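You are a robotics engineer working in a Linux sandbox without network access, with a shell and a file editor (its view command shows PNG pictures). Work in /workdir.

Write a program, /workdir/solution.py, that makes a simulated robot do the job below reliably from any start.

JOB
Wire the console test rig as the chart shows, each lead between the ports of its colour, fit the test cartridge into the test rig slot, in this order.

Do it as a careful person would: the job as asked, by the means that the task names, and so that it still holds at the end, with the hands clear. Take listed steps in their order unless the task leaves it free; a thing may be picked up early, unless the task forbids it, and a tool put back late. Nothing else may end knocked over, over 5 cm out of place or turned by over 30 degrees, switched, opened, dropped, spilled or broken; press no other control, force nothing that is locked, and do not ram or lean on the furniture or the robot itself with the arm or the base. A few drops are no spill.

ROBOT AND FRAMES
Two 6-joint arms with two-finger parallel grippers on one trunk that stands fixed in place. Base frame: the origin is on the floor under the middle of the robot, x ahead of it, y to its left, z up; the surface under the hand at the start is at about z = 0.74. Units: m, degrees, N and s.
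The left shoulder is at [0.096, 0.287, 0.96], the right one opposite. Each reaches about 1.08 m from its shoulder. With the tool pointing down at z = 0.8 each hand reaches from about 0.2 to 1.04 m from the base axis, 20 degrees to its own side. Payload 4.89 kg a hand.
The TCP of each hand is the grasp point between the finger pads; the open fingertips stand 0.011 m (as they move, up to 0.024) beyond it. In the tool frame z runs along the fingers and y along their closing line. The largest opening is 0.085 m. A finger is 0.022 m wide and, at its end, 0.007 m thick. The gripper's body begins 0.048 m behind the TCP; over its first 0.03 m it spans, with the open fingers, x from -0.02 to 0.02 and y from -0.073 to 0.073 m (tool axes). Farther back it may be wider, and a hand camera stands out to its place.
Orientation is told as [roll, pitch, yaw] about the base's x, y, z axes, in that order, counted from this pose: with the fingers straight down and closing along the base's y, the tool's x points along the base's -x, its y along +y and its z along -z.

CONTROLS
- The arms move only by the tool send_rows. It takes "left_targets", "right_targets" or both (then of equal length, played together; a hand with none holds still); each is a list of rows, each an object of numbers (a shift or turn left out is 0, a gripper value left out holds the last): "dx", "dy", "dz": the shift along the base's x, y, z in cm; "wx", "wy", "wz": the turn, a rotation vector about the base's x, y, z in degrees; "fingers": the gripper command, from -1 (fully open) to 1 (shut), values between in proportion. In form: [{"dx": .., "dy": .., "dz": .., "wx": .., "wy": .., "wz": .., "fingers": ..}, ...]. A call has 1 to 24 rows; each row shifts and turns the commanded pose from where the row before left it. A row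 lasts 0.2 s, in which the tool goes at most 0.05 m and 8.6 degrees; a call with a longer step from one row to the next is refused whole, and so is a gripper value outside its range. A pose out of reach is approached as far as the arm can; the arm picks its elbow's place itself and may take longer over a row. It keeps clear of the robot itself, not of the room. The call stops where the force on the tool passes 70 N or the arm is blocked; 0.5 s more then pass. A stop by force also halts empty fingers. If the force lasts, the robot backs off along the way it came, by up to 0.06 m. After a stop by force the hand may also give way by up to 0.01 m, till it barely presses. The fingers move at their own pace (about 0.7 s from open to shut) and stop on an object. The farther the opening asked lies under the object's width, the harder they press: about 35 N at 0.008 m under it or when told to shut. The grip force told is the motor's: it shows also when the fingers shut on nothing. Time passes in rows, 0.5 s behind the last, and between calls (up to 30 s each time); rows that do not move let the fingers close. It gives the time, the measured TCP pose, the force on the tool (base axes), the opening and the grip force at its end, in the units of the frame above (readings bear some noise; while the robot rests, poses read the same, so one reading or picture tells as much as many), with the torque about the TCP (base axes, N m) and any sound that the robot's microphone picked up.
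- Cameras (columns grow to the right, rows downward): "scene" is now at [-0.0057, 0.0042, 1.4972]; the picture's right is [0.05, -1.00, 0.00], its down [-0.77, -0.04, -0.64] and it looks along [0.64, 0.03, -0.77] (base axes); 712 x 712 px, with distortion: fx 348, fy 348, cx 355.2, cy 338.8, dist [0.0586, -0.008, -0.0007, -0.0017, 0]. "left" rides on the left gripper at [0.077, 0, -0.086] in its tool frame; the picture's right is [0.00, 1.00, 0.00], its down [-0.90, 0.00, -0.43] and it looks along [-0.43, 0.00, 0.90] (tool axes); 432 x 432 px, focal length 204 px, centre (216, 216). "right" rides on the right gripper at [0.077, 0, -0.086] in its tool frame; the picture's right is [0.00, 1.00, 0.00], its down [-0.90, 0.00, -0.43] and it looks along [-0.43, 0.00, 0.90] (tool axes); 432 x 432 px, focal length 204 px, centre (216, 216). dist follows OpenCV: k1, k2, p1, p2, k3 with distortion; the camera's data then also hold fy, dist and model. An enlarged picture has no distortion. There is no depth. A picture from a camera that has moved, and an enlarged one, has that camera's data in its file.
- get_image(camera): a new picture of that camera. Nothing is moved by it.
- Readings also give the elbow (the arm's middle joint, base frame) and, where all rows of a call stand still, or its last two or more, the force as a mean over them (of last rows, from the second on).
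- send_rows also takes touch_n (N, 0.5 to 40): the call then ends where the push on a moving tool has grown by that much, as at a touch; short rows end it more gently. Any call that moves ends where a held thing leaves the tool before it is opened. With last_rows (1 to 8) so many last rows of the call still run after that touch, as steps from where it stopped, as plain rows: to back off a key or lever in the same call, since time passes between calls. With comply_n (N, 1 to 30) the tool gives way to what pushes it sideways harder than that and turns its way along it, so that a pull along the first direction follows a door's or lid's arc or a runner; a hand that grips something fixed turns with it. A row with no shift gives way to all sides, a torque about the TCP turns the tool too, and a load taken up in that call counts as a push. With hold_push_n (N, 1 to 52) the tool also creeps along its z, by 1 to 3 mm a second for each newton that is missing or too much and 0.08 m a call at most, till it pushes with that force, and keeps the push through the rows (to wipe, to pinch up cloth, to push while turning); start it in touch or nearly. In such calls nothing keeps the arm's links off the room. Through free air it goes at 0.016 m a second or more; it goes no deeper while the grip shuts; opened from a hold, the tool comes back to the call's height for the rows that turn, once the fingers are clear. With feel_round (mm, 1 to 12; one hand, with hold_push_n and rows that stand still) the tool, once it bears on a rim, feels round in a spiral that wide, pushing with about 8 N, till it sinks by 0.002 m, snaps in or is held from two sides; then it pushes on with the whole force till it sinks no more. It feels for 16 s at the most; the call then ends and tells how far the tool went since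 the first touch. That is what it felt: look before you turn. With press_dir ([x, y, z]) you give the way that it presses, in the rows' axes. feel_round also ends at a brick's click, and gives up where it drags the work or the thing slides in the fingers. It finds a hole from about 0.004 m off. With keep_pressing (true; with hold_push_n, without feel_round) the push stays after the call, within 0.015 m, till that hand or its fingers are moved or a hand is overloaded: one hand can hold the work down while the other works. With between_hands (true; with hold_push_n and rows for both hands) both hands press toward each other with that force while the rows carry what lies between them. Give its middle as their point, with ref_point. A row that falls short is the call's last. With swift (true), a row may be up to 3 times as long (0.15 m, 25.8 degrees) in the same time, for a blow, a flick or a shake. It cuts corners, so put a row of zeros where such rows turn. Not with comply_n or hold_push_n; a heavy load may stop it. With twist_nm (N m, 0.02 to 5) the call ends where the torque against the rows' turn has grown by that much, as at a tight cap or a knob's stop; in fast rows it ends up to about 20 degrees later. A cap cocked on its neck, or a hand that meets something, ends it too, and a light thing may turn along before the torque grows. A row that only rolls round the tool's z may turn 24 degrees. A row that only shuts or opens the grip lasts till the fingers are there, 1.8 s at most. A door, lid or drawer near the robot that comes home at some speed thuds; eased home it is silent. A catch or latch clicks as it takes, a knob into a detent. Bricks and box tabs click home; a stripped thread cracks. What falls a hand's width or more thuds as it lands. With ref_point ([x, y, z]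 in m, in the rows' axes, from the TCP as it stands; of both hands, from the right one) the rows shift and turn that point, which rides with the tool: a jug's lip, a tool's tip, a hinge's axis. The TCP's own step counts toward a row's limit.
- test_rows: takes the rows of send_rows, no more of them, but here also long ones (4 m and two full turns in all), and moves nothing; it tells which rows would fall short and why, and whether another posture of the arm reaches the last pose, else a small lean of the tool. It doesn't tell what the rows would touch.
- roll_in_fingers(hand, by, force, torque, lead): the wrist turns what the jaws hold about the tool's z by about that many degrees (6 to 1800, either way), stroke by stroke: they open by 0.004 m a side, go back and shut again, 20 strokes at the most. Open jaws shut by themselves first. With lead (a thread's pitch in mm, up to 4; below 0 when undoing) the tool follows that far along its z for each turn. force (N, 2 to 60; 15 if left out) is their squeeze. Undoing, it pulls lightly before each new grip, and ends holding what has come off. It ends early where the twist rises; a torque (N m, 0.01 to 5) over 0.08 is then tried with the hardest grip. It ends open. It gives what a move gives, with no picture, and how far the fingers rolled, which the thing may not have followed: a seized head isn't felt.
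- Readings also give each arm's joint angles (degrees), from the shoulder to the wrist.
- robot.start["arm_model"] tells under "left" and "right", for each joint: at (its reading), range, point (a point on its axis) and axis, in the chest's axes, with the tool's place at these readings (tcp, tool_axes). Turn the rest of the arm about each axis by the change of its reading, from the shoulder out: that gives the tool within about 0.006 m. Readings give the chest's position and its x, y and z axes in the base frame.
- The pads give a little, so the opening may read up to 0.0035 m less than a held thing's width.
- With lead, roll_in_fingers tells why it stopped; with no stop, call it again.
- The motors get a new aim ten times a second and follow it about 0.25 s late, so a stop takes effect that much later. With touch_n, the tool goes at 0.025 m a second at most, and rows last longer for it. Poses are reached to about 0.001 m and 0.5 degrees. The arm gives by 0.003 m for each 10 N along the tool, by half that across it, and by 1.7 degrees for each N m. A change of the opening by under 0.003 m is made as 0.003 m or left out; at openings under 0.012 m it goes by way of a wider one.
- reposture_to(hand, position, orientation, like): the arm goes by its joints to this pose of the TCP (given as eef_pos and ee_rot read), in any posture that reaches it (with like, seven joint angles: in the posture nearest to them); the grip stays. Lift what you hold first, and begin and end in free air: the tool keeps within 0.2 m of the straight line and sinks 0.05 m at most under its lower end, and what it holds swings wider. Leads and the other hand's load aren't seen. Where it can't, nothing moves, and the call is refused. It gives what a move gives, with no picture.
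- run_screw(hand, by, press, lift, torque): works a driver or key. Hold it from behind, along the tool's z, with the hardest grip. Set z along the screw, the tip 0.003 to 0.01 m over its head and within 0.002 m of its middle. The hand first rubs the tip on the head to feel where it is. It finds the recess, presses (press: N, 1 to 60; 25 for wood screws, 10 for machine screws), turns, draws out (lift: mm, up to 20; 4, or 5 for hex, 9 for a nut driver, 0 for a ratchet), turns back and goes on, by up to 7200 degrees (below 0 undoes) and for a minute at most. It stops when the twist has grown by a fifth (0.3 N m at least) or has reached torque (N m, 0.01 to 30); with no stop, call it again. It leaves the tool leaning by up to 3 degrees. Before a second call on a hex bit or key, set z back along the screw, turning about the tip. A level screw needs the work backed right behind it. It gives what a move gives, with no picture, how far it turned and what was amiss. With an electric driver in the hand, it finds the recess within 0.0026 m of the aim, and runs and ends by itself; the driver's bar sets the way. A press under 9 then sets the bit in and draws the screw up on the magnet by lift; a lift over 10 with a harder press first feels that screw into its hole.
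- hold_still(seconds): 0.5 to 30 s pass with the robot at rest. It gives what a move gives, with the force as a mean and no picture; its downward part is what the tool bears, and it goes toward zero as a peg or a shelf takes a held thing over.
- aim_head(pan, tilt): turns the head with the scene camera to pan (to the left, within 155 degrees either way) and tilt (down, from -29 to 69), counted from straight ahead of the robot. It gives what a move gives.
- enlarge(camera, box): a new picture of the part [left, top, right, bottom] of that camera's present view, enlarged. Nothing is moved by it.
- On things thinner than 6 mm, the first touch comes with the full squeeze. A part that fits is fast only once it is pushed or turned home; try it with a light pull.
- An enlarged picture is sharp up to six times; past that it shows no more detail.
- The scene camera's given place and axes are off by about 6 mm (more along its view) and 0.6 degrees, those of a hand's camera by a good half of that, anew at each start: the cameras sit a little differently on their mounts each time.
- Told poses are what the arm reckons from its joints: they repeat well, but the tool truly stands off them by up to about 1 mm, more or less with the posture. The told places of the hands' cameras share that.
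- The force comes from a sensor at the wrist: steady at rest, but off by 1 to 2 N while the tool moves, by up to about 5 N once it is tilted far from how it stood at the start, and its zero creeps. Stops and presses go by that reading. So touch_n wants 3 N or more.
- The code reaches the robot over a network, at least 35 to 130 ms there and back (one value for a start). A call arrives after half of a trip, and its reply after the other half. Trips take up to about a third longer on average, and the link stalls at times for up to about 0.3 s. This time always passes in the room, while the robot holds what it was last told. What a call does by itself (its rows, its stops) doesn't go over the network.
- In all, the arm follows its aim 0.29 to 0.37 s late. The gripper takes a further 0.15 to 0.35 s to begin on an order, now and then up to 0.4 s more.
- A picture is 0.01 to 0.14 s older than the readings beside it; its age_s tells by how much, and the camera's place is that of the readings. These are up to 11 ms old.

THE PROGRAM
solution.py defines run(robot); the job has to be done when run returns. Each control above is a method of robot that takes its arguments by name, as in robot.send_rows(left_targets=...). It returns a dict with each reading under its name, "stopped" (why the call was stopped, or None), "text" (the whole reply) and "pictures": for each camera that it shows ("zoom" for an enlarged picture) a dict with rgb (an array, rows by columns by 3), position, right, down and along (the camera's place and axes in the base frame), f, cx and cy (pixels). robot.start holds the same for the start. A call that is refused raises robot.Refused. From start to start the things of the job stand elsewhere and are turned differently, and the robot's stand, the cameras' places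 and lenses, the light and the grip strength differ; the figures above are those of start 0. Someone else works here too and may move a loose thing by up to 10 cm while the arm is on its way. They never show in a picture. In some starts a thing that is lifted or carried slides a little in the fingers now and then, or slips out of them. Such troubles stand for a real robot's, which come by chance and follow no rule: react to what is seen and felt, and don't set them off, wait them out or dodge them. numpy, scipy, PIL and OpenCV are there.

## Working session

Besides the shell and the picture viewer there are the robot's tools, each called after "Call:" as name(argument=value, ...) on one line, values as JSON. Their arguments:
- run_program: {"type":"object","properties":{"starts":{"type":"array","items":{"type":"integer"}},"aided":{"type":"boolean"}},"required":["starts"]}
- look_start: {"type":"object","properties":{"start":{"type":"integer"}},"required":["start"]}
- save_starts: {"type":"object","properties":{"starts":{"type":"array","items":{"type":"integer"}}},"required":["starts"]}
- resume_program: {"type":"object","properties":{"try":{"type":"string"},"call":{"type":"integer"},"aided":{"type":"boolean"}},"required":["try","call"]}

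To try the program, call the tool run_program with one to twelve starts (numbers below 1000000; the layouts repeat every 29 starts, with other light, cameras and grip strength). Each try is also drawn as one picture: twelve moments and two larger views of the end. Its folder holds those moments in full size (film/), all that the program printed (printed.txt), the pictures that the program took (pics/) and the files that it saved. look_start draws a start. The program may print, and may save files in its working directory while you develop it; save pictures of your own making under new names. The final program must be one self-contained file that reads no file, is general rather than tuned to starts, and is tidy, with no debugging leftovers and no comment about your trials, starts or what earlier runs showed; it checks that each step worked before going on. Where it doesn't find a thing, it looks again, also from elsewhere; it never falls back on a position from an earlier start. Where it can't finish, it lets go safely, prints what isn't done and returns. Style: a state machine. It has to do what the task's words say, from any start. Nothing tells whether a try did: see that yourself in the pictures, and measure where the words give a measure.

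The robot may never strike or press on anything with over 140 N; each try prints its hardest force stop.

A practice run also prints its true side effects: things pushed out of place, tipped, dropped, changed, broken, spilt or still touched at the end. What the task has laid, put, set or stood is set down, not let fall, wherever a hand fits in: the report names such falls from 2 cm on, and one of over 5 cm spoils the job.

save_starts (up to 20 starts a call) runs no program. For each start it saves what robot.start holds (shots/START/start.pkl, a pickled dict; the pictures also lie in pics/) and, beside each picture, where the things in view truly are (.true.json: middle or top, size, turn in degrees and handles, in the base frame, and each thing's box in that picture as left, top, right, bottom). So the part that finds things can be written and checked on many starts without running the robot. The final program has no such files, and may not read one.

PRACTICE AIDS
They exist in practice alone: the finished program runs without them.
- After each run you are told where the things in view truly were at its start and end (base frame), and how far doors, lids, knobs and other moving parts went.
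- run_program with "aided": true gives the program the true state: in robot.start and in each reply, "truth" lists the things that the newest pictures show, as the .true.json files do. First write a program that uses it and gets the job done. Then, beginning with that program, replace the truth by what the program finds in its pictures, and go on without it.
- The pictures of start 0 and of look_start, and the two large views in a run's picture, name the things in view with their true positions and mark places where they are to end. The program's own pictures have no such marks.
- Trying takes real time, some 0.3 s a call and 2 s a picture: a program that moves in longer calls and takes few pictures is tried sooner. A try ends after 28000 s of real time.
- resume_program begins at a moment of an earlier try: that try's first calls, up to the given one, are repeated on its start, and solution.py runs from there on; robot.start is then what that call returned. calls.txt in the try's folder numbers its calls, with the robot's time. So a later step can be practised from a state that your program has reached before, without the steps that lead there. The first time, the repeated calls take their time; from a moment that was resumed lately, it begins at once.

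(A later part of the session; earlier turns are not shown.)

```bash
cd /workdir && cat dev/p4_plug.py dev/p4_z_cartridge.py
```

```text
# ------------------------------------------------------------------ finding plugs

SURE = 0.75                # the score from which a match is taken for a plug


@dataclass
class Plug:
    """A plug's pose: the middle of its body's front face and the way its pin points."""
    front: np.ndarray
    yaw: float
    pitch: float = 0.0
    score: float = 0.0     # how well it matched when it was found

    @property
    def axis(self):
        return turn(self.yaw, self.pitch)[:, 0]

    def at(self, ahead):
        """The place on the axis that lies so far ahead of the front face."""
        return self.front + np.multiply.outer(ahead, self.axis)

    def moved(self, ahead=0.0, left=0.0, yaw=0.0, pitch=0.0):
        """The plug shifted along its own axes and turned about the place where it is gripped."""
        middle = self.at(-GRIP_BEHIND) + turn(self.yaw, self.pitch) @ (ahead, left, 0.0)
        yaw, pitch = self.yaw + yaw, self.pitch + pitch
        return Plug(middle + GRIP_BEHIND * turn(yaw, pitch)[:, 0], yaw, pitch, self.score)

    def resting(self):
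        """The plug raised or lowered so that it rests on the bench."""
        behind, radius = np.array(PLUG_PROFILE)
        lowest = (self.at(-behind)[:, 2] - radius * np.cos(np.radians(self.pitch))).min()
        return Plug(self.front + (BENCH_Z - lowest) * Z, self.yaw, self.pitch, self.score)

    def outline(self, eye):
        """Places on the body's outline as seen from the eye, and the way out at each.

        The first RIM_POINTS of them lie on the rim of the front face.
        """
        axis, sight = self.axis, unit(self.front - eye)
        side = unit(np.cross(axis, sight))
        ahead, radial = np.cross(sight, side), np.cross(side, axis)
        slant = radial @ ahead
        angle = np.arccos(np.linspace(-0.8, 0.8, RIM_POINTS))[:, None]
        rim = self.front + PLUG_RADIUS * (np.cos(angle) * side + np.sin(angle) * radial * np.sign(slant))
        rim_out = np.cos(angle) * abs(slant) * side + np.sin(angle) * ahead
        behind = np.linspace(0.001, PLUG_LENGTH - 0.001, 24)
        across = np.outer(np.interp(behind, *PLUG_PROFILE), side)
        return (np.vstack([rim, self.at(-behind) + across, self.at(-behind) - across]),
                np.vstack([rim_out / np.linalg.norm(rim_out, axis=1, keepdims=True), [side] * 24, [-side] * 24]))


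def find_edges(view, colour, places, outward, reach):
    """Where the colour ends within `reach` of an outline.

    Gives which outline points have such an edge, and for these its pixel and the way
    out in metres per pixel.
    """
    offsets = np.linspace(-reach, reach, 25)
    profiles = view.sample(view.colours[colour], places[:, None] + offsets[:, None] * outward[:, None])
    found = (profiles[:, :3].mean(axis=1) > 0.6) & (profiles[:, -3:].mean(axis=1) < 0.35)
    edges = places + outward * reach * (2 * profiles.mean(axis=1, keepdims=True) - 1)
    pixels = view.project(edges)
    steps = (view.project(edges + 0.001 * outward) - pixels) / 0.001
    return found, pixels[found], (steps / (steps ** 2).sum(axis=1, keepdims=True))[found]


def fit_plug(guess, colour, view, leeway, reaches=(0.003, 0.002, 0.0015)):
    """Fit a plug's outline to a view; `leeway` (ahead, left, yaw) bounds softly how far it may move.

    Gives the plug and the shares of its rim and of its sides that the view bears out.
    """
    pixel_size = np.linalg.norm(guess.front - view.position) / view.f      # colours bleed by about a pixel
    scale = np.r_[leeway, pixel_size]
    values = np.zeros(len(scale))

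    def placed(values):
        ahead, left, yaw, bleed = values * scale
        plug = guess.moved(ahead, left, yaw)
        places, outward = plug.outline(view.position)
        return plug, places + bleed * outward, outward

    def misses(values, found, pixels, ways):
        return ((pixels - view.project(placed(values)[1][found])) * ways).sum(axis=1)

    def errors(values, *edges):
        edge_errors = misses(values, *edges) / 0.0004
        return np.r_[edge_errors / (1 + edge_errors ** 2) ** 0.25, values]

    for reach in reaches:
        edges = find_edges(view, colour, *placed(values)[1:], reach)
        values = least_squares(errors, values, args=edges, max_nfev=8).x
    borne_out = edges[0].copy()
    borne_out[borne_out] = abs(misses(values, *edges)) < 0.0008
    return placed(values)[0], borne_out[:RIM_POINTS].mean(), borne_out[RIM_POINTS:].mean()


def half_widths(plug, colour, view, ahead, most):
    """Half the width that the colour has in a view, across places on a plug's axis."""
    left, step = np.linspace(-most, most, 51, retstep=True)
    image = view.colours["grey" if colour in ("white", "black") else colour]
    return view.sample(image, plug.at(ahead)[:, None] + np.outer(left, turn(plug.yaw)[:, 1])).sum(axis=1) * step / 2


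def fit_ends(guess, colour, view, resting=False):
    """Shift a plug along its axis and pitch it, so that its body ends where a view shows it to.

    The view is from above and behind, where the length that shows depends much on the pitch.
    """
    marked = np.array([0.0025, 0.004])         # half widths that mark the tail and the front
    ahead = np.arange(-0.055, 0.022, 0.0002)
    middle = np.searchsorted(ahead, -PLUG_LENGTH / 2)
    excess = half_widths(guess, colour, view, ahead, 0.005) - np.where(ahead < ahead[middle], *marked)
    totals = np.cumsum(np.clip(excess, -0.0004, 0.0004))
    ends = view.project(guess.at(ahead[[totals[:middle].argmin(), middle + totals[middle:].argmax()]]))
    heights = np.sqrt(np.array([0.003, PLUG_RADIUS]) ** 2 - marked ** 2)
    marks = np.array([(-BODY_LENGTH[colour], 0.0, -heights[0]), (0.0, 0.0, heights[1])])

    def placed(values):
        plug = guess.moved(ahead=values[0] / 1000, pitch=values[1])
        return plug.resting() if resting else plug

    def misses(values):
        plug = placed(values)
        return (view.project(plug.front + marks @ turn(plug.yaw, plug.pitch).T) - ends).ravel()

    return placed(least_squares(misses, np.zeros(2), bounds=((-25, -30), (25, 20))).x)


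def is_borne_out(plug, colour, view, least_sides=0.4):
    """Whether a view shows a plug's rim and sides where they should be, and no bench between them."""
    plug, rim, sides = fit_plug(plug, colour, view, (0.0005, 0.001, 3.0), (0.0015,))
    places, outward = plug.outline(view.position)
    bare = view.sample(view.colours["bench"], (places - 0.0012 * outward)[None]) > 0.5
    return rim >= 0.2 and sides >= least_sides and bare.mean() < 0.12


def gap_at_port(y, colour, view):
    """How far a port's plug stands out, told by its tapering tail in a view from above. Infinite if it's gone."""
    behind, gaps = np.arange(0.020, 0.052, 0.0005), np.arange(-0.005, 0.015, 0.0005)
    radii = half_widths(Plug(port_at(y), 0.0), colour, view, -behind, 0.012)
    misses = radii - np.interp(behind - gaps[:, None], *PLUG_PROFILE, right=CORD_RADIUS)
    return gaps[misses.std(axis=1).argmin()] if radii.mean() > CORD_RADIUS else np.inf


class Plan:
    """A view of the bench round a place, redrawn from above with one cell to the millimetre."""

    def __init__(self, view, place, half=200):
        steps = np.arange(-half, half + 1) * 0.001
        self.view = view
        self.places = point(place[0], place[1], LYING_Z) + steps[:, None, None] * X + steps[None, :, None] * Y
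        self.seen = view.sample((~view.covered_by(RIG)).astype(np.float32), self.places) > 0.99
        self.colours = {name: view.sample(image, self.places) * self.seen
                        for name, image in view.colours.items()}
        other = (self.colours["bench"] < 0.5).astype(np.uint8)
        wide = cv2.morphologyEx(other, cv2.MORPH_OPEN, disc(31))
        self.clutter = (cv2.morphologyEx(other, cv2.MORPH_OPEN, disc(3)) > wide) & self.seen

    def likeness(self, colour, cells, yaw):
        """How well a plug matches that has the middle of its thick part at each cell."""
        ahead, left = np.mgrid[-42:24:2, -10:11:2].reshape(2, -1) * 0.001
        beyond = abs(left) - np.interp(-ahead, *PLUG_PROFILE)
        alongside = (ahead < 0) & (ahead > -PLUG_LENGTH)
        tip = PIN_LENGTH[colour]
        parts = ((colour, 1.0, alongside & (beyond < -0.0005)),
                 (colour, -0.6, alongside & (beyond > 0.0015) & (beyond < 0.005)),
                 (colour, -0.4, (ahead > 0.003) & (ahead < 0.007) & (abs(left) > 0.003) & (beyond < 0.001)),
                 (colour, -0.2, (ahead > tip + 0.003) & (beyond < -0.001)),
                 ("yellow", 0.2, (ahead > 0.003) & (ahead < tip) & (left == 0)))
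        offsets = np.column_stack([ahead + 0.01, left]) @ turn(yaw)[:2, :2].T * 1000
        score = 0.0
        for name, weight, part in parts:
            at = np.clip(cells[:, None] + offsets[part].round().astype(int), 0, len(self.places) - 1)
            score += weight * self.colours[name][at[..., 0], at[..., 1]].mean(axis=1)
        return score

    def plugs(self, colour):
        """The plugs of a colour that lie on the bench, the clearest first."""
        cells = np.argwhere(cv2.erode(self.pieces(colour), disc(7)))
        if not len(cells):
            return []
        yaws = np.arange(-180.0, 180.0, 6.0)
        scores = np.array([self.likeness(colour, cells, yaw) for yaw in yaws])
        plugs = []
        while scores.max() > 0.75 and len(plugs) < 3:
            best_yaw, best_cell = np.unravel_index(scores.argmax(), scores.shape)
            guess = Plug(self.places[tuple(cells[best_cell])], yaws[best_yaw], 0.0, scores.max()).moved(ahead=0.01)
            plug, rim, sides = fit_plug(guess, colour, self.view, (0.003, 0.002, 6.0))
            LOG('cand', colour, scores.max(), rim, sides, plug)
            plug.score = (guess.score + sides + min(2 * rim, 1.0)) / 3
            plugs.append(plug)
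            ahead, left, _ = ((self.places[tuple(cells.T)] - guess.front) @ turn(guess.yaw)).T
            scores[:, (abs(ahead + 0.012) < 0.025) & (abs(left) < 0.008)] = 0
        return sorted(plugs, key=lambda plug: -plug.score)

    def pieces(self, colour):
        """The cells of a colour's lead, without the fringes of other things."""
        mask = ((self.colours[colour] > 0.5) & self.clutter).astype(np.uint8)
        return cv2.morphologyEx(mask, cv2.MORPH_OPEN, disc(3))

    def lead_across(self, colour):
        """The colour of a lead that lies across this one and cuts it in two, or None."""
        count, labels, stats, _ = cv2.connectedComponentsWithStats(self.pieces(colour))
        near_pieces = np.zeros(labels.shape, np.uint8)
        for piece in range(1, count):
            if stats[piece, cv2.CC_STAT_AREA] > 100:
                near_pieces += cv2.dilate((labels == piece).astype(np.uint8), disc(15))
        amounts = {other: self.pieces(other)[near_pieces > 1].sum() for other in PORTS if other != colour}
        other = max(amounts, key=amounts.get)
        return other if amounts[other] > 8 else None

    def footing(self, plug):
        """Where the fingers can stand on the bare bench, astride a plug or its cord, or None.

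        Gives how far that is behind the place of the grip, and their opening.
        """
        ahead, left, _ = ((self.places[self.clutter] - plug.at(-GRIP_BEHIND)) @ turn(plug.yaw)).T
        for back in np.arange(0.0, 0.06, 0.008):
            radius = np.interp(GRIP_BEHIND + back - FINGER_WIDTH / 2, *PLUG_PROFILE)
            for opening in (WIDE_OPENING, 0.020, 0.017, 0.013):
                beside = abs(abs(left) - (opening + FINGER_THICKNESS) / 2) < FINGER_THICKNESS / 2 + 0.001
                under = beside & (abs(ahead + back) < FINGER_WIDTH / 2 + 0.001)
                if opening > 2 * radius + 0.004 and under.sum() < 5:
                    return back, opening
        return None



# ------------------------------------------------------------------ finding the cartridge

CARTRIDGE_CORNERS = box_points((-CARTRIDGE_SIZE / 2, CARTRIDGE_SIZE / 2))
# Parts of the labelled face, in the cartridge's axes: the label, and the purple above and below it.
LABEL = ((-0.006, -0.024, 0.003), (-0.006, 0.024, 0.021))
ABOVE_LABEL = ((-0.006, -0.024, 0.027), (-0.006, 0.024, 0.028))
BELOW_LABEL = ((-0.006, -0.024, -0.012), (-0.006, 0.024, -0.004))


@dataclass
class Cartridge:
    """The cartridge's pose. Fitted in the slot, it has the axes of the rig."""
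    middle: np.ndarray
    axes: np.ndarray
    label_seen: bool = False       # if not, it may be half turned about any of its axes

    def places(self, own_places):
        return self.middle + own_places @ self.axes.T

    def shows_in(self, view):
        inside = self.places(0.7 * box_points((-CARTRIDGE_SIZE / 2, CARTRIDGE_SIZE / 2), 7))
        return view.sample(view.colours["purple"], inside[None]).mean() > 0.3

    def label_contrast(self, view):
        """How clearly a view shows the label where it should be, up to 1."""
        if unit(self.middle - view.position) @ self.axes[:, 0] < 0.2:
            return 0.0
        label, *round_it = (view.sample(view.colours["purple"], self.places(box_points(part, 12))[None]).mean()
                            for part in (LABEL, ABOVE_LABEL, BELOW_LABEL))
        return min(round_it) - label

    def turned_by_label(self, views):
        """The cartridge with its axes set by the label, if one of the views shows that."""
        turns = [Cartridge(self.middle, self.axes * (a, b, a * b), True) for a, b in product((1, -1), repeat=2)]
        contrasts = [max(map(cartridge.label_contrast, views)) for cartridge in turns]
        return turns[np.argmax(contrasts)] if max(contrasts) > 0.35 else self


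def cartridge_pixels(view):
    """The pixels of the cartridge in a view, or None."""
    pixels = largest_patch(view.colours["purple"] > 0.5)
    return pixels if len(pixels) > 200 else None


def fit_cartridge(views):
    """Fit the cartridge's box to its silhouettes in two or more views. None if it doesn't fit."""
    angles = np.radians(np.arange(0, 360, 10))
    ways = np.array([np.cos(angles), np.sin(angles)])
    extents = [(cartridge_pixels(view) @ ways).max(axis=0) + 1.0 for view in views]
    across = [np.eye(3) - np.outer(ray, ray)
              for ray in (view.ray(cartridge_pixels(view).mean(axis=0)) for view in views)]
    middle = np.linalg.lstsq(sum(across), sum(a @ view.position for a, view in zip(across, views)), rcond=None)[0]

    def misses(middle, axes):
        corners = middle + CARTRIDGE_CORNERS @ np.swapaxes(axes, -1, -2)
        return np.concatenate([((view.project(corners) @ ways).max(axis=-2) - extent)
                               * np.linalg.norm(middle - view.position) / view.f
                               for view, extent in zip(views, extents)], axis=-1)

    def errors(values):
        """A silhouette may well fall short of the box, where that is hidden or dark, but not go beyond it."""
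        miss = misses(values[:3] / 30, Rotation.from_rotvec(values[3:]).as_matrix()) / 0.0005
        return np.where(miss > 0, np.sqrt(np.log1p(miss ** 2)), miss / (1 + miss ** 2) ** 0.25)

    turns = Rotation.from_euler("xyz", list(product(range(0, 180, 15), repeat=3)), degrees=True)
    likely = np.argsort((misses(middle, turns.as_matrix()) ** 2).sum(axis=1))[:24:3]
    best = min((least_squares(errors, np.r_[middle * 30, turns[i].as_rotvec()], max_nfev=40) for i in likely),
               key=lambda fit: fit.cost)
    cartridge = Cartridge(best.x[:3] / 30, Rotation.from_rotvec(best.x[3:]).as_matrix())
    miss = misses(cartridge.middle, cartridge.axes)
    LOG('cartfit', len(views), (abs(miss) < 0.001).mean(), miss.min(), best.cost)
    return cartridge.turned_by_label(views) if (abs(miss) < 0.001).mean() > 0.6 and miss.min() > -0.002 else None
```

```bash
cd /workdir && cat dev/p5_hand.py dev/p5_z_grasp.py; sed -n 305,322p dev/p6_job.py
```

```text
# ------------------------------------------------------------------ the hands

def fingertip(opening):
    """How far the fingertips stand beyond the TCP at an opening."""
    return FINGERTIP - FINGER_LINK + np.sqrt(FINGER_LINK ** 2 - (opening / 2 - 0.006) ** 2)


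@cache
def tool_places(opening):
    """Places that fill the gripper at an opening, in the tool frame."""
    fingers, knuckles = opening / 2 + 0.016, min(opening / 2 + 0.039, 0.073)
    boxes = (((-0.011, -fingers, -0.016), (0.011, fingers, fingertip(opening))),
             ((-0.020, -knuckles, -0.045), (0.020, knuckles, fingertip(opening) - 0.040)), *TOOL_BODY)
    return np.vstack([box_points(box, 7) for box in boxes])


@dataclass
class Pose:
    """A pose of the TCP."""
    position: np.ndarray
    yaw: float = 0.0
    pitch: float = 0.0

    @property
    def axes(self):
        return tool_axes(self.yaw, self.pitch)

    def shifted(self, shift):
        return Pose(self.position + shift, self.yaw, self.pitch)

    def at_least(self, z):
        return self.shifted(max(z - self.position[2], 0.0) * Z)

    def carries(self, places):
        """Where places given in the tool frame lie."""
        return self.position + places @ self.axes.T

    def backed_off(self, distance):
        return self.shifted(-distance * self.axes[:, 2])

    def clearance(self, boxes=RIG, opening=2 * PLUG_RADIUS):
        """How far the tool stands from the boxes."""
        places = self.carries(tool_places(opening))
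        return min(np.linalg.norm(places - np.clip(places, *box), axis=1).min() for box in boxes)


def pose_with(tool_place, place, yaw, pitch):
    """The pose that brings a place in the tool frame to `place`."""
    return Pose(place - tool_axes(yaw, pitch) @ tool_place, yaw, pitch)


class Hand:
    """One arm with its gripper and camera, and the rig frame as this arm measures it."""

    def __init__(self, robot, name):
        self.robot, self.name = robot, name
        self.side = 1 if name == "left" else -1
        self.reply = robot.start
        self.sounds = ""           # what was heard since this was last cleared
        self.frame, self.mount = Frame(), np.zeros(6)
        self.aim = position, axes = self.measured()
        camera = View(robot.start["pictures"][name], self.frame)
        self.size, self.focal, self.centre = len(camera.rgb), camera.f, camera.centre + 0.5
        self.eye, self.eye_axes = (camera.position - position) @ axes, axes.T @ camera.axes

    # ---- readings

    def read(self, key):
        return np.array(self.reply[f"{self.name}_{key}"])

    def measured(self):
        """The TCP's measured position and axes."""
        axes = Rotation.from_euler("xyz", self.read("ee_rot"), degrees=True).as_matrix()
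        return self.frame.to_rig(self.read("eef_pos")), self.frame.axes.T @ axes @ POINTING_DOWN

    def as_pose(self, position, axes):
        """A pose whose yaw is counted as far round as the wrist is turned."""
        yaw = np.degrees(np.arctan2(-axes[0, 1], axes[1, 1]))
        pitch = np.degrees(np.arctan2((turn(yaw).T @ axes)[0, 2], -axes[2, 2]))
        joints = self.read("joint angles")
        wrist = self.side * (joints[6] - joints[0]) - self.frame.yaw
        return Pose(position, wrist + wrap(yaw - wrist), pitch)

    @property
    def pose(self):
        """The commanded pose, which rows count from."""
        return self.as_pose(*self.aim)

    @property
    def actual(self):
        return self.as_pose(*self.measured())

    @property
    def width(self):
        return float(self.read("gripper_width"))

    def set_frame(self, frame):
        position, axes = self.aim
        self.aim = frame.to_rig(self.frame.to_base(position)), frame.axes.T @ self.frame.axes @ axes
        self.frame = frame

    # ---- reach

    def bearing(self, pose):
        """The heading of the arm's plane (base frame), and how far out and up the wrist is in it."""
        wrist = self.frame.to_base(pose.carries(-0.242 * Z)) - point(0.06, 0.42 * self.side, 0.96)
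        out = np.sqrt(max(wrist[0] ** 2 + wrist[1] ** 2 - 0.133 ** 2, 1e-6))
        heading = np.arctan2(wrist[1], wrist[0]) + self.side * np.arctan2(0.133, out)
        return np.degrees(heading), out, wrist[2]

    def reaches(self, pose):
        heading, out, up = self.bearing(pose)
        plane = turn(heading)
        link = unit(np.cross(self.frame.axes @ pose.axes[:, 2], plane[:, 1])) @ plane
        return np.hypot(out - 0.1 * link[0], up - 0.1 * link[2]) < 0.802

    def within_wrist_range(self, pose):
        """The pose, with its yaw turned by whole turns into the wrist's range."""
        middle = self.bearing(pose)[0] - self.frame.yaw
        return Pose(pose.position, middle + wrap(pose.yaw - middle), pose.pitch)

    def leaning(self, tool_place, place, yaw, least_pitch):
        """The most upright pose in reach that brings a place in the tool frame to `place`."""
        poses = [pose_with(tool_place, place, yaw, pitch) for pitch in np.arange(least_pitch, 56.0, 5.0)]
        return next(filter(self.reaches, poses), poses[-1])

    # ---- moving

    def send(self, rows, **options):
        for first in range(0, len(rows), 24):
            self.reply = self.robot.send_rows(**{f"{self.name}_targets": rows[first:first + 24]}, **options)
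            self.sounds += self.reply["text"].partition("heard:")[2].partition("\n")[0]
            if self.reply["stopped"]:
                return False
        return True

    def path(self, poses, speed, smoothing):
        """Poses, one to a row, along straight lines through the given ones."""
        corners = [np.r_[pose.position, pose.yaw, pose.pitch] for pose in (self.pose, *poses)]
        steps = [corners[0]] * (smoothing - 1)
        for start, end in zip(corners, corners[1:]):
            count = max(np.linalg.norm((end - start)[:3]) / (speed * ROW_TIME),
                        np.linalg.norm((end - start)[3:]) / 8.0, 1.0)
            steps += list(np.linspace(start, end, int(np.ceil(count)) + 1)[1:])
        steps += [corners[-1]] * (smoothing - 1)
        means = np.lib.stride_tricks.sliding_window_view(steps, smoothing, axis=0).mean(axis=-1)
        return [Pose(mean[:3], *mean[3:]) for mean in means]

    def move(self, *poses, speed=0.22, smoothing=1, opening=None, **options):
        """Go through the poses. False if the call was stopped or fell short.

        A smoothing of several rows starts and ends gently and rounds the corners.
        """
        position, axes = start = self.aim
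        rows = []
        for pose in self.path(poses, speed, smoothing):
            shift = self.frame.axes @ (pose.position - position) * 100
            spin = self.frame.axes @ Rotation.from_matrix(pose.axes @ axes.T).as_rotvec(degrees=True)
            rows.append(dict(zip(("dx", "dy", "dz", "wx", "wy", "wz"), map(float, np.r_[shift, spin]))))
            position, axes = pose.position, pose.axes
        if opening is not None:
            rows[0]["fingers"] = self.fingers(opening)
        finished = self.send(rows, **options)
        reached, reached_axes = self.measured()
        on_course = Rotation.from_matrix(reached_axes @ axes.T).magnitude() < np.radians(3)
        feels = "touch_n" in options
        LOG('move', self.name, finished, self.reply['stopped'], reached - position, np.degrees(Rotation.from_matrix(reached_axes @ axes.T).magnitude()), poses[-1], options)
        if finished and on_course and (feels or np.linalg.norm(reached - position) < 0.008):
            self.aim = position, axes
            return True
        if feels and on_course:
            line = unit(position - start[0])
            self.aim = start[0] + line * ((reached - start[0]) @ line), axes
        else:
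            self.aim = reached, reached_axes
        return False

    def shift(self, shift, **options):
        return self.move(self.pose.shifted(shift), **options)

    def settle(self):
        """Let the arm come to rest, and count further rows from where it then is."""
        self.send([{"dx": 0.0}])
        LOG('settle', self.measured()[0] - self.aim[0], Rotation.from_matrix(self.measured()[1] @ self.aim[1].T).as_rotvec(degrees=True))
        self.aim = self.measured()

    def feel_in(self, way, force):
        """Press the held thing along a way, and feel round with it till it sinks in."""
        self.send([{"dx": 0.0}] * 5, hold_push_n=force, feel_round=5, press_dir=(self.frame.axes @ way).tolist())
        self.aim = self.measured()

    def is_fast(self, way_out):
        """Whether the held thing has snapped in, and holds against a light pull."""
        if "snap" not in self.sounds:
            return False
        self.sounds = ""
        if not self.reply["stopped"]:
            self.move(self.actual, speed=0.02)
        gave_way = self.shift(0.008 * way_out, speed=0.003, touch_n=4)
        return not gave_way and "pop" not in self.sounds

    def travel(self, pose, *then, **options):
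        """Go to a pose by way of the free air over the rig."""
        here = self.pose
        rise = [here.at_least(TRAVEL_Z)] if here.position[2] < TRAVEL_Z - 0.01 else []
        over = [pose.at_least(TRAVEL_Z)] if pose.position[2] < TRAVEL_Z - 0.01 else []
        return self.move(*filter(self.reaches, rise + over), pose, *then, **options)

    def park(self):
        self.travel(Pose(self.frame.to_rig(point(0.42, 0.55 * self.side, 1.12)), -self.frame.yaw))

    @staticmethod
    def fingers(opening):
        return float(np.clip(1 - 2 * opening / MAX_OPENING, -1, 1))

    def grip(self, opening):
        self.send([{"fingers": self.fingers(opening)}])

    # ---- seeing

    def look(self, place, size):
        """An enlarged view, `size` pixels of the camera's picture wide, round a place."""
        position, axes = self.aim
        local = ((place - position) @ axes - self.eye) @ self.eye_axes - self.mount[:3]
        middle = np.clip(self.centre + self.focal * local[:2] / local[2], size / 2, self.size - size / 2)
        box = [float(v) for v in np.r_[middle - size / 2, middle + size / 2]]
        picture = self.robot.enlarge(camera=self.name, box=box)["pictures"]["zoom"]
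        return View(picture, self.frame, self.mount)

    def viewpoint(self, place, distance, yaw=0.0, least_pitch=0.0):
        """A pose from which the camera sees a place clear of the fingers."""
        return self.leaning(self.eye + distance * Z, place, yaw, least_pitch)


# ------------------------------------------------------------------ holding things

@dataclass
class Hold:
    """How a plug sits in the fingers."""
    front: np.ndarray      # the middle of its front face, in the tool frame
    level: float           # the tool's pitch at which it is level

    @classmethod
    def of(cls, plug, pose):
        return cls((plug.front - pose.position) @ pose.axes, pose.pitch - plug.pitch)

    @classmethod
    def usual(cls, pitch):
        """The hold of a plug that lay flat while the fingers stood on the bench."""
        lean = np.radians(pitch)
        depth = FINGERTIP - (PLUG_RADIUS - FINGER_WIDTH / 2 * np.sin(lean)) / np.cos(lean)
        return cls(depth * Z + GRIP_BEHIND * tool_axes(0.0, pitch)[0], pitch)

    def plug(self, pose):
        return Plug(pose.carries(self.front), pose.yaw, pose.pitch - self.level)

    def pose(self, front, yaw=0.0, nose_up=0.0):
        return pose_with(self.front, front, yaw, self.level + nose_up)


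@dataclass
class Grasp:
    """A way to take the cartridge, and to stand it on one of its narrow sides."""
    pose: Pose
    width: float           # of the cartridge between the fingers
    foot: np.ndarray       # the middle of that side, in the tool frame
    level: float           # the tool's pitch at which that side is down
    slot_yaw: float        # the tool's yaw at which the cartridge goes into the slot; None if it can't

    @property
    def opening(self):
        return min(self.width + 0.014, MAX_OPENING)

    def standing(self, place, yaw):
        return pose_with(self.foot, place, yaw, self.level)


def ways_to_turn(cartridge):
    """Ways to take the cartridge and bring it nearer to upright, the best first.

    Each is the tool's yaw, its pitch at taking and at standing, the cartridge's axis between
    the fingers, and the axis that is to point up, with its sign.
    """
    ways = []
    for (closing, upward), side, sign in product(((0, 2), (1, 2), (0, 1), (2, 1)), (1, -1), (1, -1)):
        across = side * cartridge.axes[:, closing]
        if abs(across[2]) > 0.35:
            continue
        yaw = np.degrees(np.arctan2(-across[0], across[1]))
        ahead, _, up = sign * cartridge.axes[:, upward] @ turn(yaw)
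        lean = np.degrees(np.arctan2(-ahead, up))
        if abs(lean) < 3:
            lean = 0.0
        turns_left = 1 if upward == 1 else 2 if sign < 0 and cartridge.label_seen else 0
        for level in range(-50, 51, 5):
            if abs(lean + level) <= 55:
                fits_slot = cartridge.label_seen and (closing, turns_left, level) == (0, 0, 0)
                cost = (turns_left, not fits_slot, max(abs(level), abs(lean + level)) + abs(yaw) / 90)
                slot_yaw = -90.0 * side if fits_slot else None
                ways.append((cost, (yaw, lean + level, level, closing, upward, sign, slot_yaw)))
    return [way for _, way in sorted(ways, key=lambda entry: entry[0])]


def grasps(cartridge, hand):
    """The grasps that the hand can make clear of the rig and the bench, the best first."""
    for yaw, pitch, level, closing, upward, sign, slot_yaw in ways_to_turn(cartridge):
        along = tool_axes(yaw, pitch)[:, 2]
        width = CARTRIDGE_SIZE[closing]
        entry = cartridge.middle - along / abs(2 * along @ cartridge.axes / CARTRIDGE_SIZE).max()
        foot = cartridge.middle - sign * cartridge.axes[:, upward] * CARTRIDGE_SIZE[upward] / 2
        for depth in np.arange(0.021, 0.003 if closing else 0.011, -0.002):
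            pose = hand.within_wrist_range(pose_with(fingertip(width) * Z, entry + depth * along, yaw, pitch))
            grasp = Grasp(pose, width, (foot - pose.position) @ pose.axes * (1, 0, 1), level, slot_yaw)
            if not (hand.reaches(pose) and hand.reaches(pose.backed_off(0.05))):
                break
            if min(pose.backed_off(back).clearance(WIRED_RIG, grasp.opening) for back in (0.0, 0.02, 0.04)) > 0.003:
                yield grasp
                break
    def choose_port(self):
        """Choose the first plug's port, and the side on which the free plug lands clear of wired leads."""
        wired = [PORTS[lead.colour] for lead in self.leads if not lead.free_ports]

        def cost(choice):
            port, trail = choice
            landing = port + trail * LANDING
            room = min([max(landing - left, right - landing) for left, right in wired] + [0.045])
            has_to_cross = (sum(PORTS[self.lead.colour]) - 2 * port) * trail < 0
            reached = (self.hand.reaches(self.hold.pose(port_at(port)))
                       and self.hand.reaches(Pose(point(LANE_X, port + 0.05 * trail, HOVER_Z), -80.0 * trail, 10.0))
                       and self.hand.reaches(self.hanging(LANE_X, landing)))
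            LOG('choice', choice, room, reached)
            return (-max(room, 0.0) + 0.01 * has_to_cross - 0.005 * trail + (not reached)
                    + 0.006 * self.lead.layings.count(choice))

        self.port, self.trail = min(product(self.lead.free_ports, (1, -1)), key=cost)
        self.lead.layings.append((self.port, self.trail))
```

```bash
cd /workdir && cat dev/tail.py dev/sum2.py dev/rec.py dev/t13.py dev/t12.py dev/ed.py; ls runs
```

```text
# ======== dev logging
import pickle, traceback
RECORD = []
TRUTH = [None]
np.set_printoptions(precision=4, suppress=True, linewidth=200)
class Spy:
    def __init__(s, robot): s._r = robot; s.start = robot.start; s.Refused = robot.Refused; s.n = 0; s.t = 0; s.texts = []
    def __getattr__(s, name):
        f = getattr(s._r, name)
        def call(**kw):
            r = f(**kw); s.n += 1; s.t = r.get('time_s', s.t)
            if r.get('truth') and r.get('pictures'): TRUTH[0] = r['truth']
            if 'heard' in r['text']: note('heard', r['text'].partition('heard:')[2].strip().split('\n')[0][:40])
            if r.get('stopped') and 'as was asked' not in r['stopped']: note('STOP', r['stopped'][:200])
            s.texts.append((s.n, name, r['text']))
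            return r
        return call
SPY = [None]; JOB = [None]; LINES = []
def note(*a):
    LINES.append(f'{SPY[0].n:3d} {SPY[0].t:5.1f} ' + ' '.join(str(x) for x in a))
def mm(v): return str((np.asarray(v) * 1000).round(1))
def true_plugs(hand, colour):
    out = []
    for t in TRUTH[0] or []:
        if 'plug' in t['name']:
            p = Plug(hand.frame.to_rig(np.array(t['centre'])), wrap(t['yaw'] + 90 - hand.frame.yaw), t['tilt'] - 90)
            for q in (p, Plug(p.front, wrap(p.yaw + 180), p.pitch)):
                out.append(Plug(q.at((0.036 - PIN_LENGTH[colour]) / 2), q.yaw, q.pitch))
    return out
def versus(plug):
    j = JOB[0]; T = true_plugs(j.hand, j.lead.colour)
    if not T: return ''
    t = min(T, key=lambda t: np.linalg.norm(t.front - plug.front))
    return f'err{mm((plug.front - t.front) @ turn(plug.yaw))} dyaw {wrap(plug.yaw - t.yaw):.1f} dpitch {plug.pitch - t.pitch:.1f} (true {t.pitch})'
def P(p): return f'({p.front[0]:.3f},{p.front[1]:.3f},{p.front[2]:.4f} y{p.yaw:.0f} p{p.pitch:.1f} s{p.score:.2f})'
def slim(v): return dict(position=v.picture['position'], frame=(JOB[0].hand.frame.origin, JOB[0].hand.frame.yaw), mount=JOB[0].hand.mount)
def PP(p): return (p.front.copy(), p.yaw, p.pitch)
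def LOG(kind, *a):
    j = JOB[0]
    if kind == 'state':
        JOB[0] = j = a[1]; note('==', a[0], j.lead.colour if j.lead else '', j.hand.name if j.hand else '')
    elif kind == 'move':
        if (not a[1] and 'touch_n' not in a[6]) or (a[1] and np.linalg.norm(a[3]) > 0.003): note('MOVE', a[0], a[1], mm(a[3]), round(a[4], 1), a[5])
    elif kind == 'settle': note('settle', mm(a[0]), a[1].round(1))
    elif kind == 'calib': note('calib', a[0], a[1].origin, round(a[1].yaw, 2), mm(a[2]), len(a[3]), mm([np.median(a[3]), a[3].max()]))
    elif kind == 'spot': note('spot', a[0], a[1])
    elif kind == 'found':
        note('found', [P(p) + ' room ' + ('%.0f/%.0f' % tuple(np.array(a[1].footing(p)) * 1000) if a[1].footing(p) else '0/0') for p in a[0]], a[1].lead_across(j.lead.colour))
        RECORD.append(dict(kind=kind, colour=j.lead.colour, view=slim(a[1].view), plugs=[PP(p) for p in a[0]], truth=[PP(p) for p in true_plugs(j.hand, j.lead.colour)], middle=a[1].places[200, 200]))
    elif kind == 'close':
        note('close', P(a[1]), round(a[2], 2), round(a[3], 2), versus(a[1]))
        RECORD.append(dict(kind=kind, colour=j.lead.colour, view=slim(a[4]), guess=PP(a[0]), truth=[PP(p) for p in true_plugs(j.hand, j.lead.colour)]))
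    elif kind == 'gripped': note('gripped', versus(a[0]), 'footing', mm(a[1]), 'off', mm(a[2]), 'w', a[3], 'hold', mm(a[4].front), round(a[4].level, 1))
    elif kind == 'inhand':
        note('inhand moved', mm((a[1].front - a[0].front) @ turn(a[0].yaw)), f'p {a[1].pitch - a[0].pitch:.1f} ({a[1].pitch:.1f})', round(a[2], 2), round(a[3], 2), versus(a[1]), 'w', j.hand.width, 'port', j.port, j.trail)
        RECORD.append(dict(kind=kind, colour=j.lead.colour, view=slim(a[4]), guess=PP(a[0]), truth=[PP(p) for p in true_plugs(j.hand, j.lead.colour)]))
    elif kind == 'port': note('port', None if a[0] is None else mm(a[0]))
    elif kind == 'pushed': note('pushed', a[0], mm(a[1]), a[2])
    elif kind == 'wiring': note('gaps', mm(a[2])); RECORD.append(dict(kind=kind, view=slim(a[0]), middle=a[1], truth=[(t['name'], j.hand.frame.to_rig(np.array(t['centre']))) for t in TRUTH[0] or [] if 'plug' in t['name']]))
    elif kind == 'cartridge':
        t = [(j.hand.frame.to_rig(np.array(t['centre'])), t['tilt']) for t in TRUTH[0] or [] if 'cartridge' in t['name']]
        note(kind, a[0] and (a[0].middle, a[0].axes.T.round(2).tolist(), a[0].label_seen), t)
    elif kind in ('cand', 'hang', 'collar', 'choice'): pass
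    else: note(kind, *a)
def run(robot):
    SPY[0] = Spy(robot)
    try:
        globals().get('Trial', Job)(SPY[0]).run()
    except Exception:
        traceback.print_exc(); LINES.append(traceback.format_exc())
    finally:
        open('log.txt', 'w').write('\n'.join(LINES) + '\n'); pickle.dump((RECORD, SPY[0].texts), open('out.pkl', 'wb'))
        states = [l.split()[3] for l in LINES if ' == ' in l]
        print({s: states.count(s) for s in ('survey', 'find_plug', 'take_plug', 'push_plug', 'put_down', 'recover', 'unplug', 'find_cartridge', 'stand_cartridge') if s in states})
import sys,glob,re
fs=sorted(glob.glob(f'runs/{sys.argv[1]}_start*/log.txt'),key=lambda f:int(re.search(r'start(\d+)',f)[1]))
if sys.argv[2:]: fs=[f for f in fs if re.search(r'start(\d+)',f)[1] in sys.argv[2:]]
for f in fs:
    row=''; print('---',f.split('/')[1]); rows=[]; last=None
    for l in open(f):
        w=l.split()
        if len(w)<3 or not w[0].isdigit(): rows.append(l.rstrip()); continue
        k=w[2]
        if k=='==':
            if w[3] in('find_plug','unplug','find_cartridge','check_wiring') and not (w[3]=='unplug' and 'F' in row and 'ok' not in row):
                if row: rows.append(row)
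                row=f'{w[0]:>3} {w[4][:3] if len(w)>5 else "---"}'
            if w[3] in('unplug','put_down','recover','survey','stand_cartridge','give_up'): row+=' '+w[3].upper()
        elif k=='found':
            ps=re.findall(r'\((\S+),(\S+),\S+ y(\S+) p\S+ s(\S+)\) room (\S+?)\'',l)
            row+=' F'+('0' if not ps else f'{len(ps)}' if len(ps)>1 else f'({float(ps[0][0])*1000:.0f},{float(ps[0][1])*1000:.0f},y{ps[0][2]},r{ps[0][4]})')+('' if w[-1]=='None' else '^'+w[-1][:3])
        elif k=='close':
            m=re.search(r'\) (\S+) (\S+)',l)
            row+=' CLOSEFAIL' if not float(m[1]) else '' if float(m[2]) else ' FLAT'
        elif k=='gripped':
            m=re.search(r'footing \[ *(\S+)',l)
            if m and float(m[1]): row+=' PLOUGH'+m[1]
            m=re.search(r' w (\S+)',l)
            if not .0115<float(m[1])<.0135: row+=f' W{m[1]}'
        elif k=='inhand':
            m=re.search(r'\) (\S+) (\S+) err\[(.*?)\].*dpitch (\S+)',l); t=re.search(r'port (\S+) (\S+)',l)
            e=[round(float(x),1) for x in m[3].split()] if m else None
            row+=f' >{float(t[1])*1000:.0f}{"L" if float(t[2])>0 else "R"}'+(f'[{e[0]},{e[2]},p{m[4]}]' if m and (abs(float(m[4]))>2.5 or abs(e[2])>1.5 or abs(e[0]-1)>2.5) else '')+('' if not m else ' NOFIT' if not float(m[1]) else '' if float(m[2]) else ' RIMFIT')
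        elif k=='port' and w[3]=='None': row+=' NOPORT'
        elif k in('pushed','cpush','cfeel'): row+=' ok' if 'snap' in l else ' MISS'+re.search(r'\[.*?\]',l)[0].replace(' ','_').replace('__','_')
        elif k=='heard' and w[3]!='snap': row+=' '+w[3]
        elif k=='STOP' and 'sank' not in l: row+=' STOP:'+l.split('hand):')[1][:40].strip()
        elif k=='MOVE' and w[4]!='True': row+=' MOVE'
        elif k=='gaps': row+=' '+l.split('gaps')[1].strip().replace(' ','')
        elif k=='DROP': row+=' DROP'+w[3]
        elif k=='cartridge': row+=' C:'+(w[3] if w[3]=='None' else re.search(r'\[.*?\]',l)[0].replace(' ','')+('L' if 'True' in l else '?'))
        elif k=='grasp' and w[3]=='None': row+=' NOGRASP'
        elif k=='slot' and w[3]=='None': row+=' NOSLOT'
    rows.append(row)
    print(' | '.join(re.sub(r'^ *\d+ ','',r) if r.endswith('ok') and not re.search('MISS|UNPL|PUT|STOP|F0|MOVE',r) else r for r in rows if r.strip()!='SURVEY'))
from prog import *
def records(prefix,kinds):
    out=[]
    for run in sorted(glob.glob(f'/workdir/runs/{prefix}_start*')):
        if not os.path.exists(run+'/out.pkl'): continue
        R,_=pickle.load(open(run+'/out.pkl','rb'))
        files=sorted(glob.glob(run+'/pics/*zoom.json'),key=lambda f:int(os.path.basename(f).split('_')[0]))
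        pos=np.array([json.load(open(f))['position'] for f in files]); last=0
        def view(v,start):
            d=np.linalg.norm(pos-v['position'],axis=1); d[:start]+=1
            i=int(np.argmin(d)); w=View(pic(files[i][:-5]+'.png'),Frame(*v['frame']),v['mount']); w.file=files[i]; return w,i
        for r in R:
            if r['kind'] not in kinds: continue
            r['view'],last=view(r['view'],last); last+=1
            if 'over' in r: r['over'],_=view(r['over'],0)
            r['run']=os.path.basename(run); out.append(r)
    return out
def true_near(r,guess):
    best=None
    for f,y,p in r['truth']:
        t=Plug(f,y,p); L=0.036-PIN_LENGTH[r['colour']]
        if abs(wrap(y-guess.yaw))>90 and not r.get('fixed'): c=t.at(-L/2); t=Plug(c,wrap(y+180),p); t.front=t.at(L/2)
        if best is None or np.linalg.norm(t.front-guess.front)<np.linalg.norm(best.front-guess.front): best=t
    return best
from rec import *
from collections import defaultdict
R=records('017',('inhand','close'))+records('015',('inhand','close')); S=defaultdict(list)
def bare(plug,colour,view):
    plug,rim,sides=fit_plug(plug,colour,view,(0.0005,0.001,3.0),(0.0015,))
    places,outward=plug.outline(view.position)
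    inside=(places-0.0012*outward)[None]
    return (view.sample(view.colours['bench'],inside)>0.5).mean(),rim
for r in R:
    g=Plug(*r['guess']); v=r['view']; c=r['colour']
    if r['kind']=='close': g=fit_plug(g,c,v,(0.003,0.002,4.0))[0]
    p=fit_ends(g,c,v,resting=r['kind']=='close'); t=true_near(r,g)
    if t is None: continue
    b,rim=bare(p,c,v); bad=abs(p.pitch-t.pitch)>6
    S[r['kind'],bad].append(round(b,2))
    if bad or b>0.03:
        q=fit_plug(g,c,v,(0.003,0.001,1.0))[0]
        print(r['run'],r['kind'],c,'dp',round(p.pitch-t.pitch),'bare',round(b,2),rim,'| guess',round(g.pitch-t.pitch),np.round(bare(q,c,v),2))
for k in S: print(k,len(S[k]),np.unique(S[k],return_counts=True))
from rec import *
from collections import defaultdict
R=records(sys.argv[1],('inhand',)); ims=[]; S=defaultdict(list)
for r in R:
    g=Plug(*r['guess']); v=r['view']; c=r['colour']
    p=fit_ends(g,c,v); t=true_near(r,g)
    if t is None: continue
    e=(p.front-t.front)@turn(p.yaw)*1000
    S[c].append([*e,p.pitch-t.pitch,t.pitch,g.pitch-t.pitch])
    if abs(p.pitch-t.pitch)>4 or abs(e[0])>3.8:
        print(r['run'],c,e.round(1),round(p.pitch-t.pitch,1),'true',t.pitch,'guess err',((g.front-t.front)@turn(p.yaw)*1000).round(1),round(g.pitch-t.pitch,1),fit_plug(p,c,v,(0.0005,0.001,3.0),(0.0015,))[1:])
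        im=v.rgb.copy(); draw_plug(im,v,p,(0,255,255)); ims.append(cv2.resize(im,(400,400)))
for k in sorted(S):
    a=np.array(S[k]); print(k,len(a),'med',np.median(a,0).round(1),'mad',np.median(abs(a-np.median(a,0)),0).round(1))
save('a',tile(ims[:12],4))
def sub(f,a,b,n=1):
    f='/workdir/dev/'+f; s=open(f).read(); assert s.count(a)>=1,(f,a); assert n==0 or s.count(a)==n,(f,a,s.count(a)); open(f,'w').write(s.replace(a,b))
def between(f,a,b,new):
    f='/workdir/dev/'+f; s=open(f).read(); i=s.index(a); j=s.index(b,i) if b else len(s); open(f,'w').write(s[:i]+new+s[j:])
002_start1
004_start0
005_start0
006_start0
007_start0
008_start0
009_start0
010_start0
010_start11
010_start13
010_start17
010_start21
010_start24
010_start26
010_start28
010_start3
010_start4
010_start8
010_start9
011_start0
011_start1
011_start11
011_start2
011_start21
011_start28
011_start3
011_start9
012_start1
012_start2
012_start3
012_start5
012_start6
012_start9
013_start0
013_start12
013_start3
013_start7
014_start1
014_start10
014_start11
014_start13
014_start14
014_start2
014_start3
014_start4
014_start5
014_start6
014_start8
014_start9
015_start0
015_start1
015_start10
015_start11
015_start2
015_start3
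015_start4
015_start5
015_start6
015_start7
015_start8
015_start9
016_start0
016_start1
016_start5
016_start8
017_start0
017_start1
017_start13
017_start21
017_start24
017_start27
017_start28
017_start4
017_start5
017_start6
017_start8
017_start9
018_start10
018_start11
018_start12
018_start14
018_start15
018_start16
018_start17
018_start18
018_start19
018_start2
018_start3
018_start7
```

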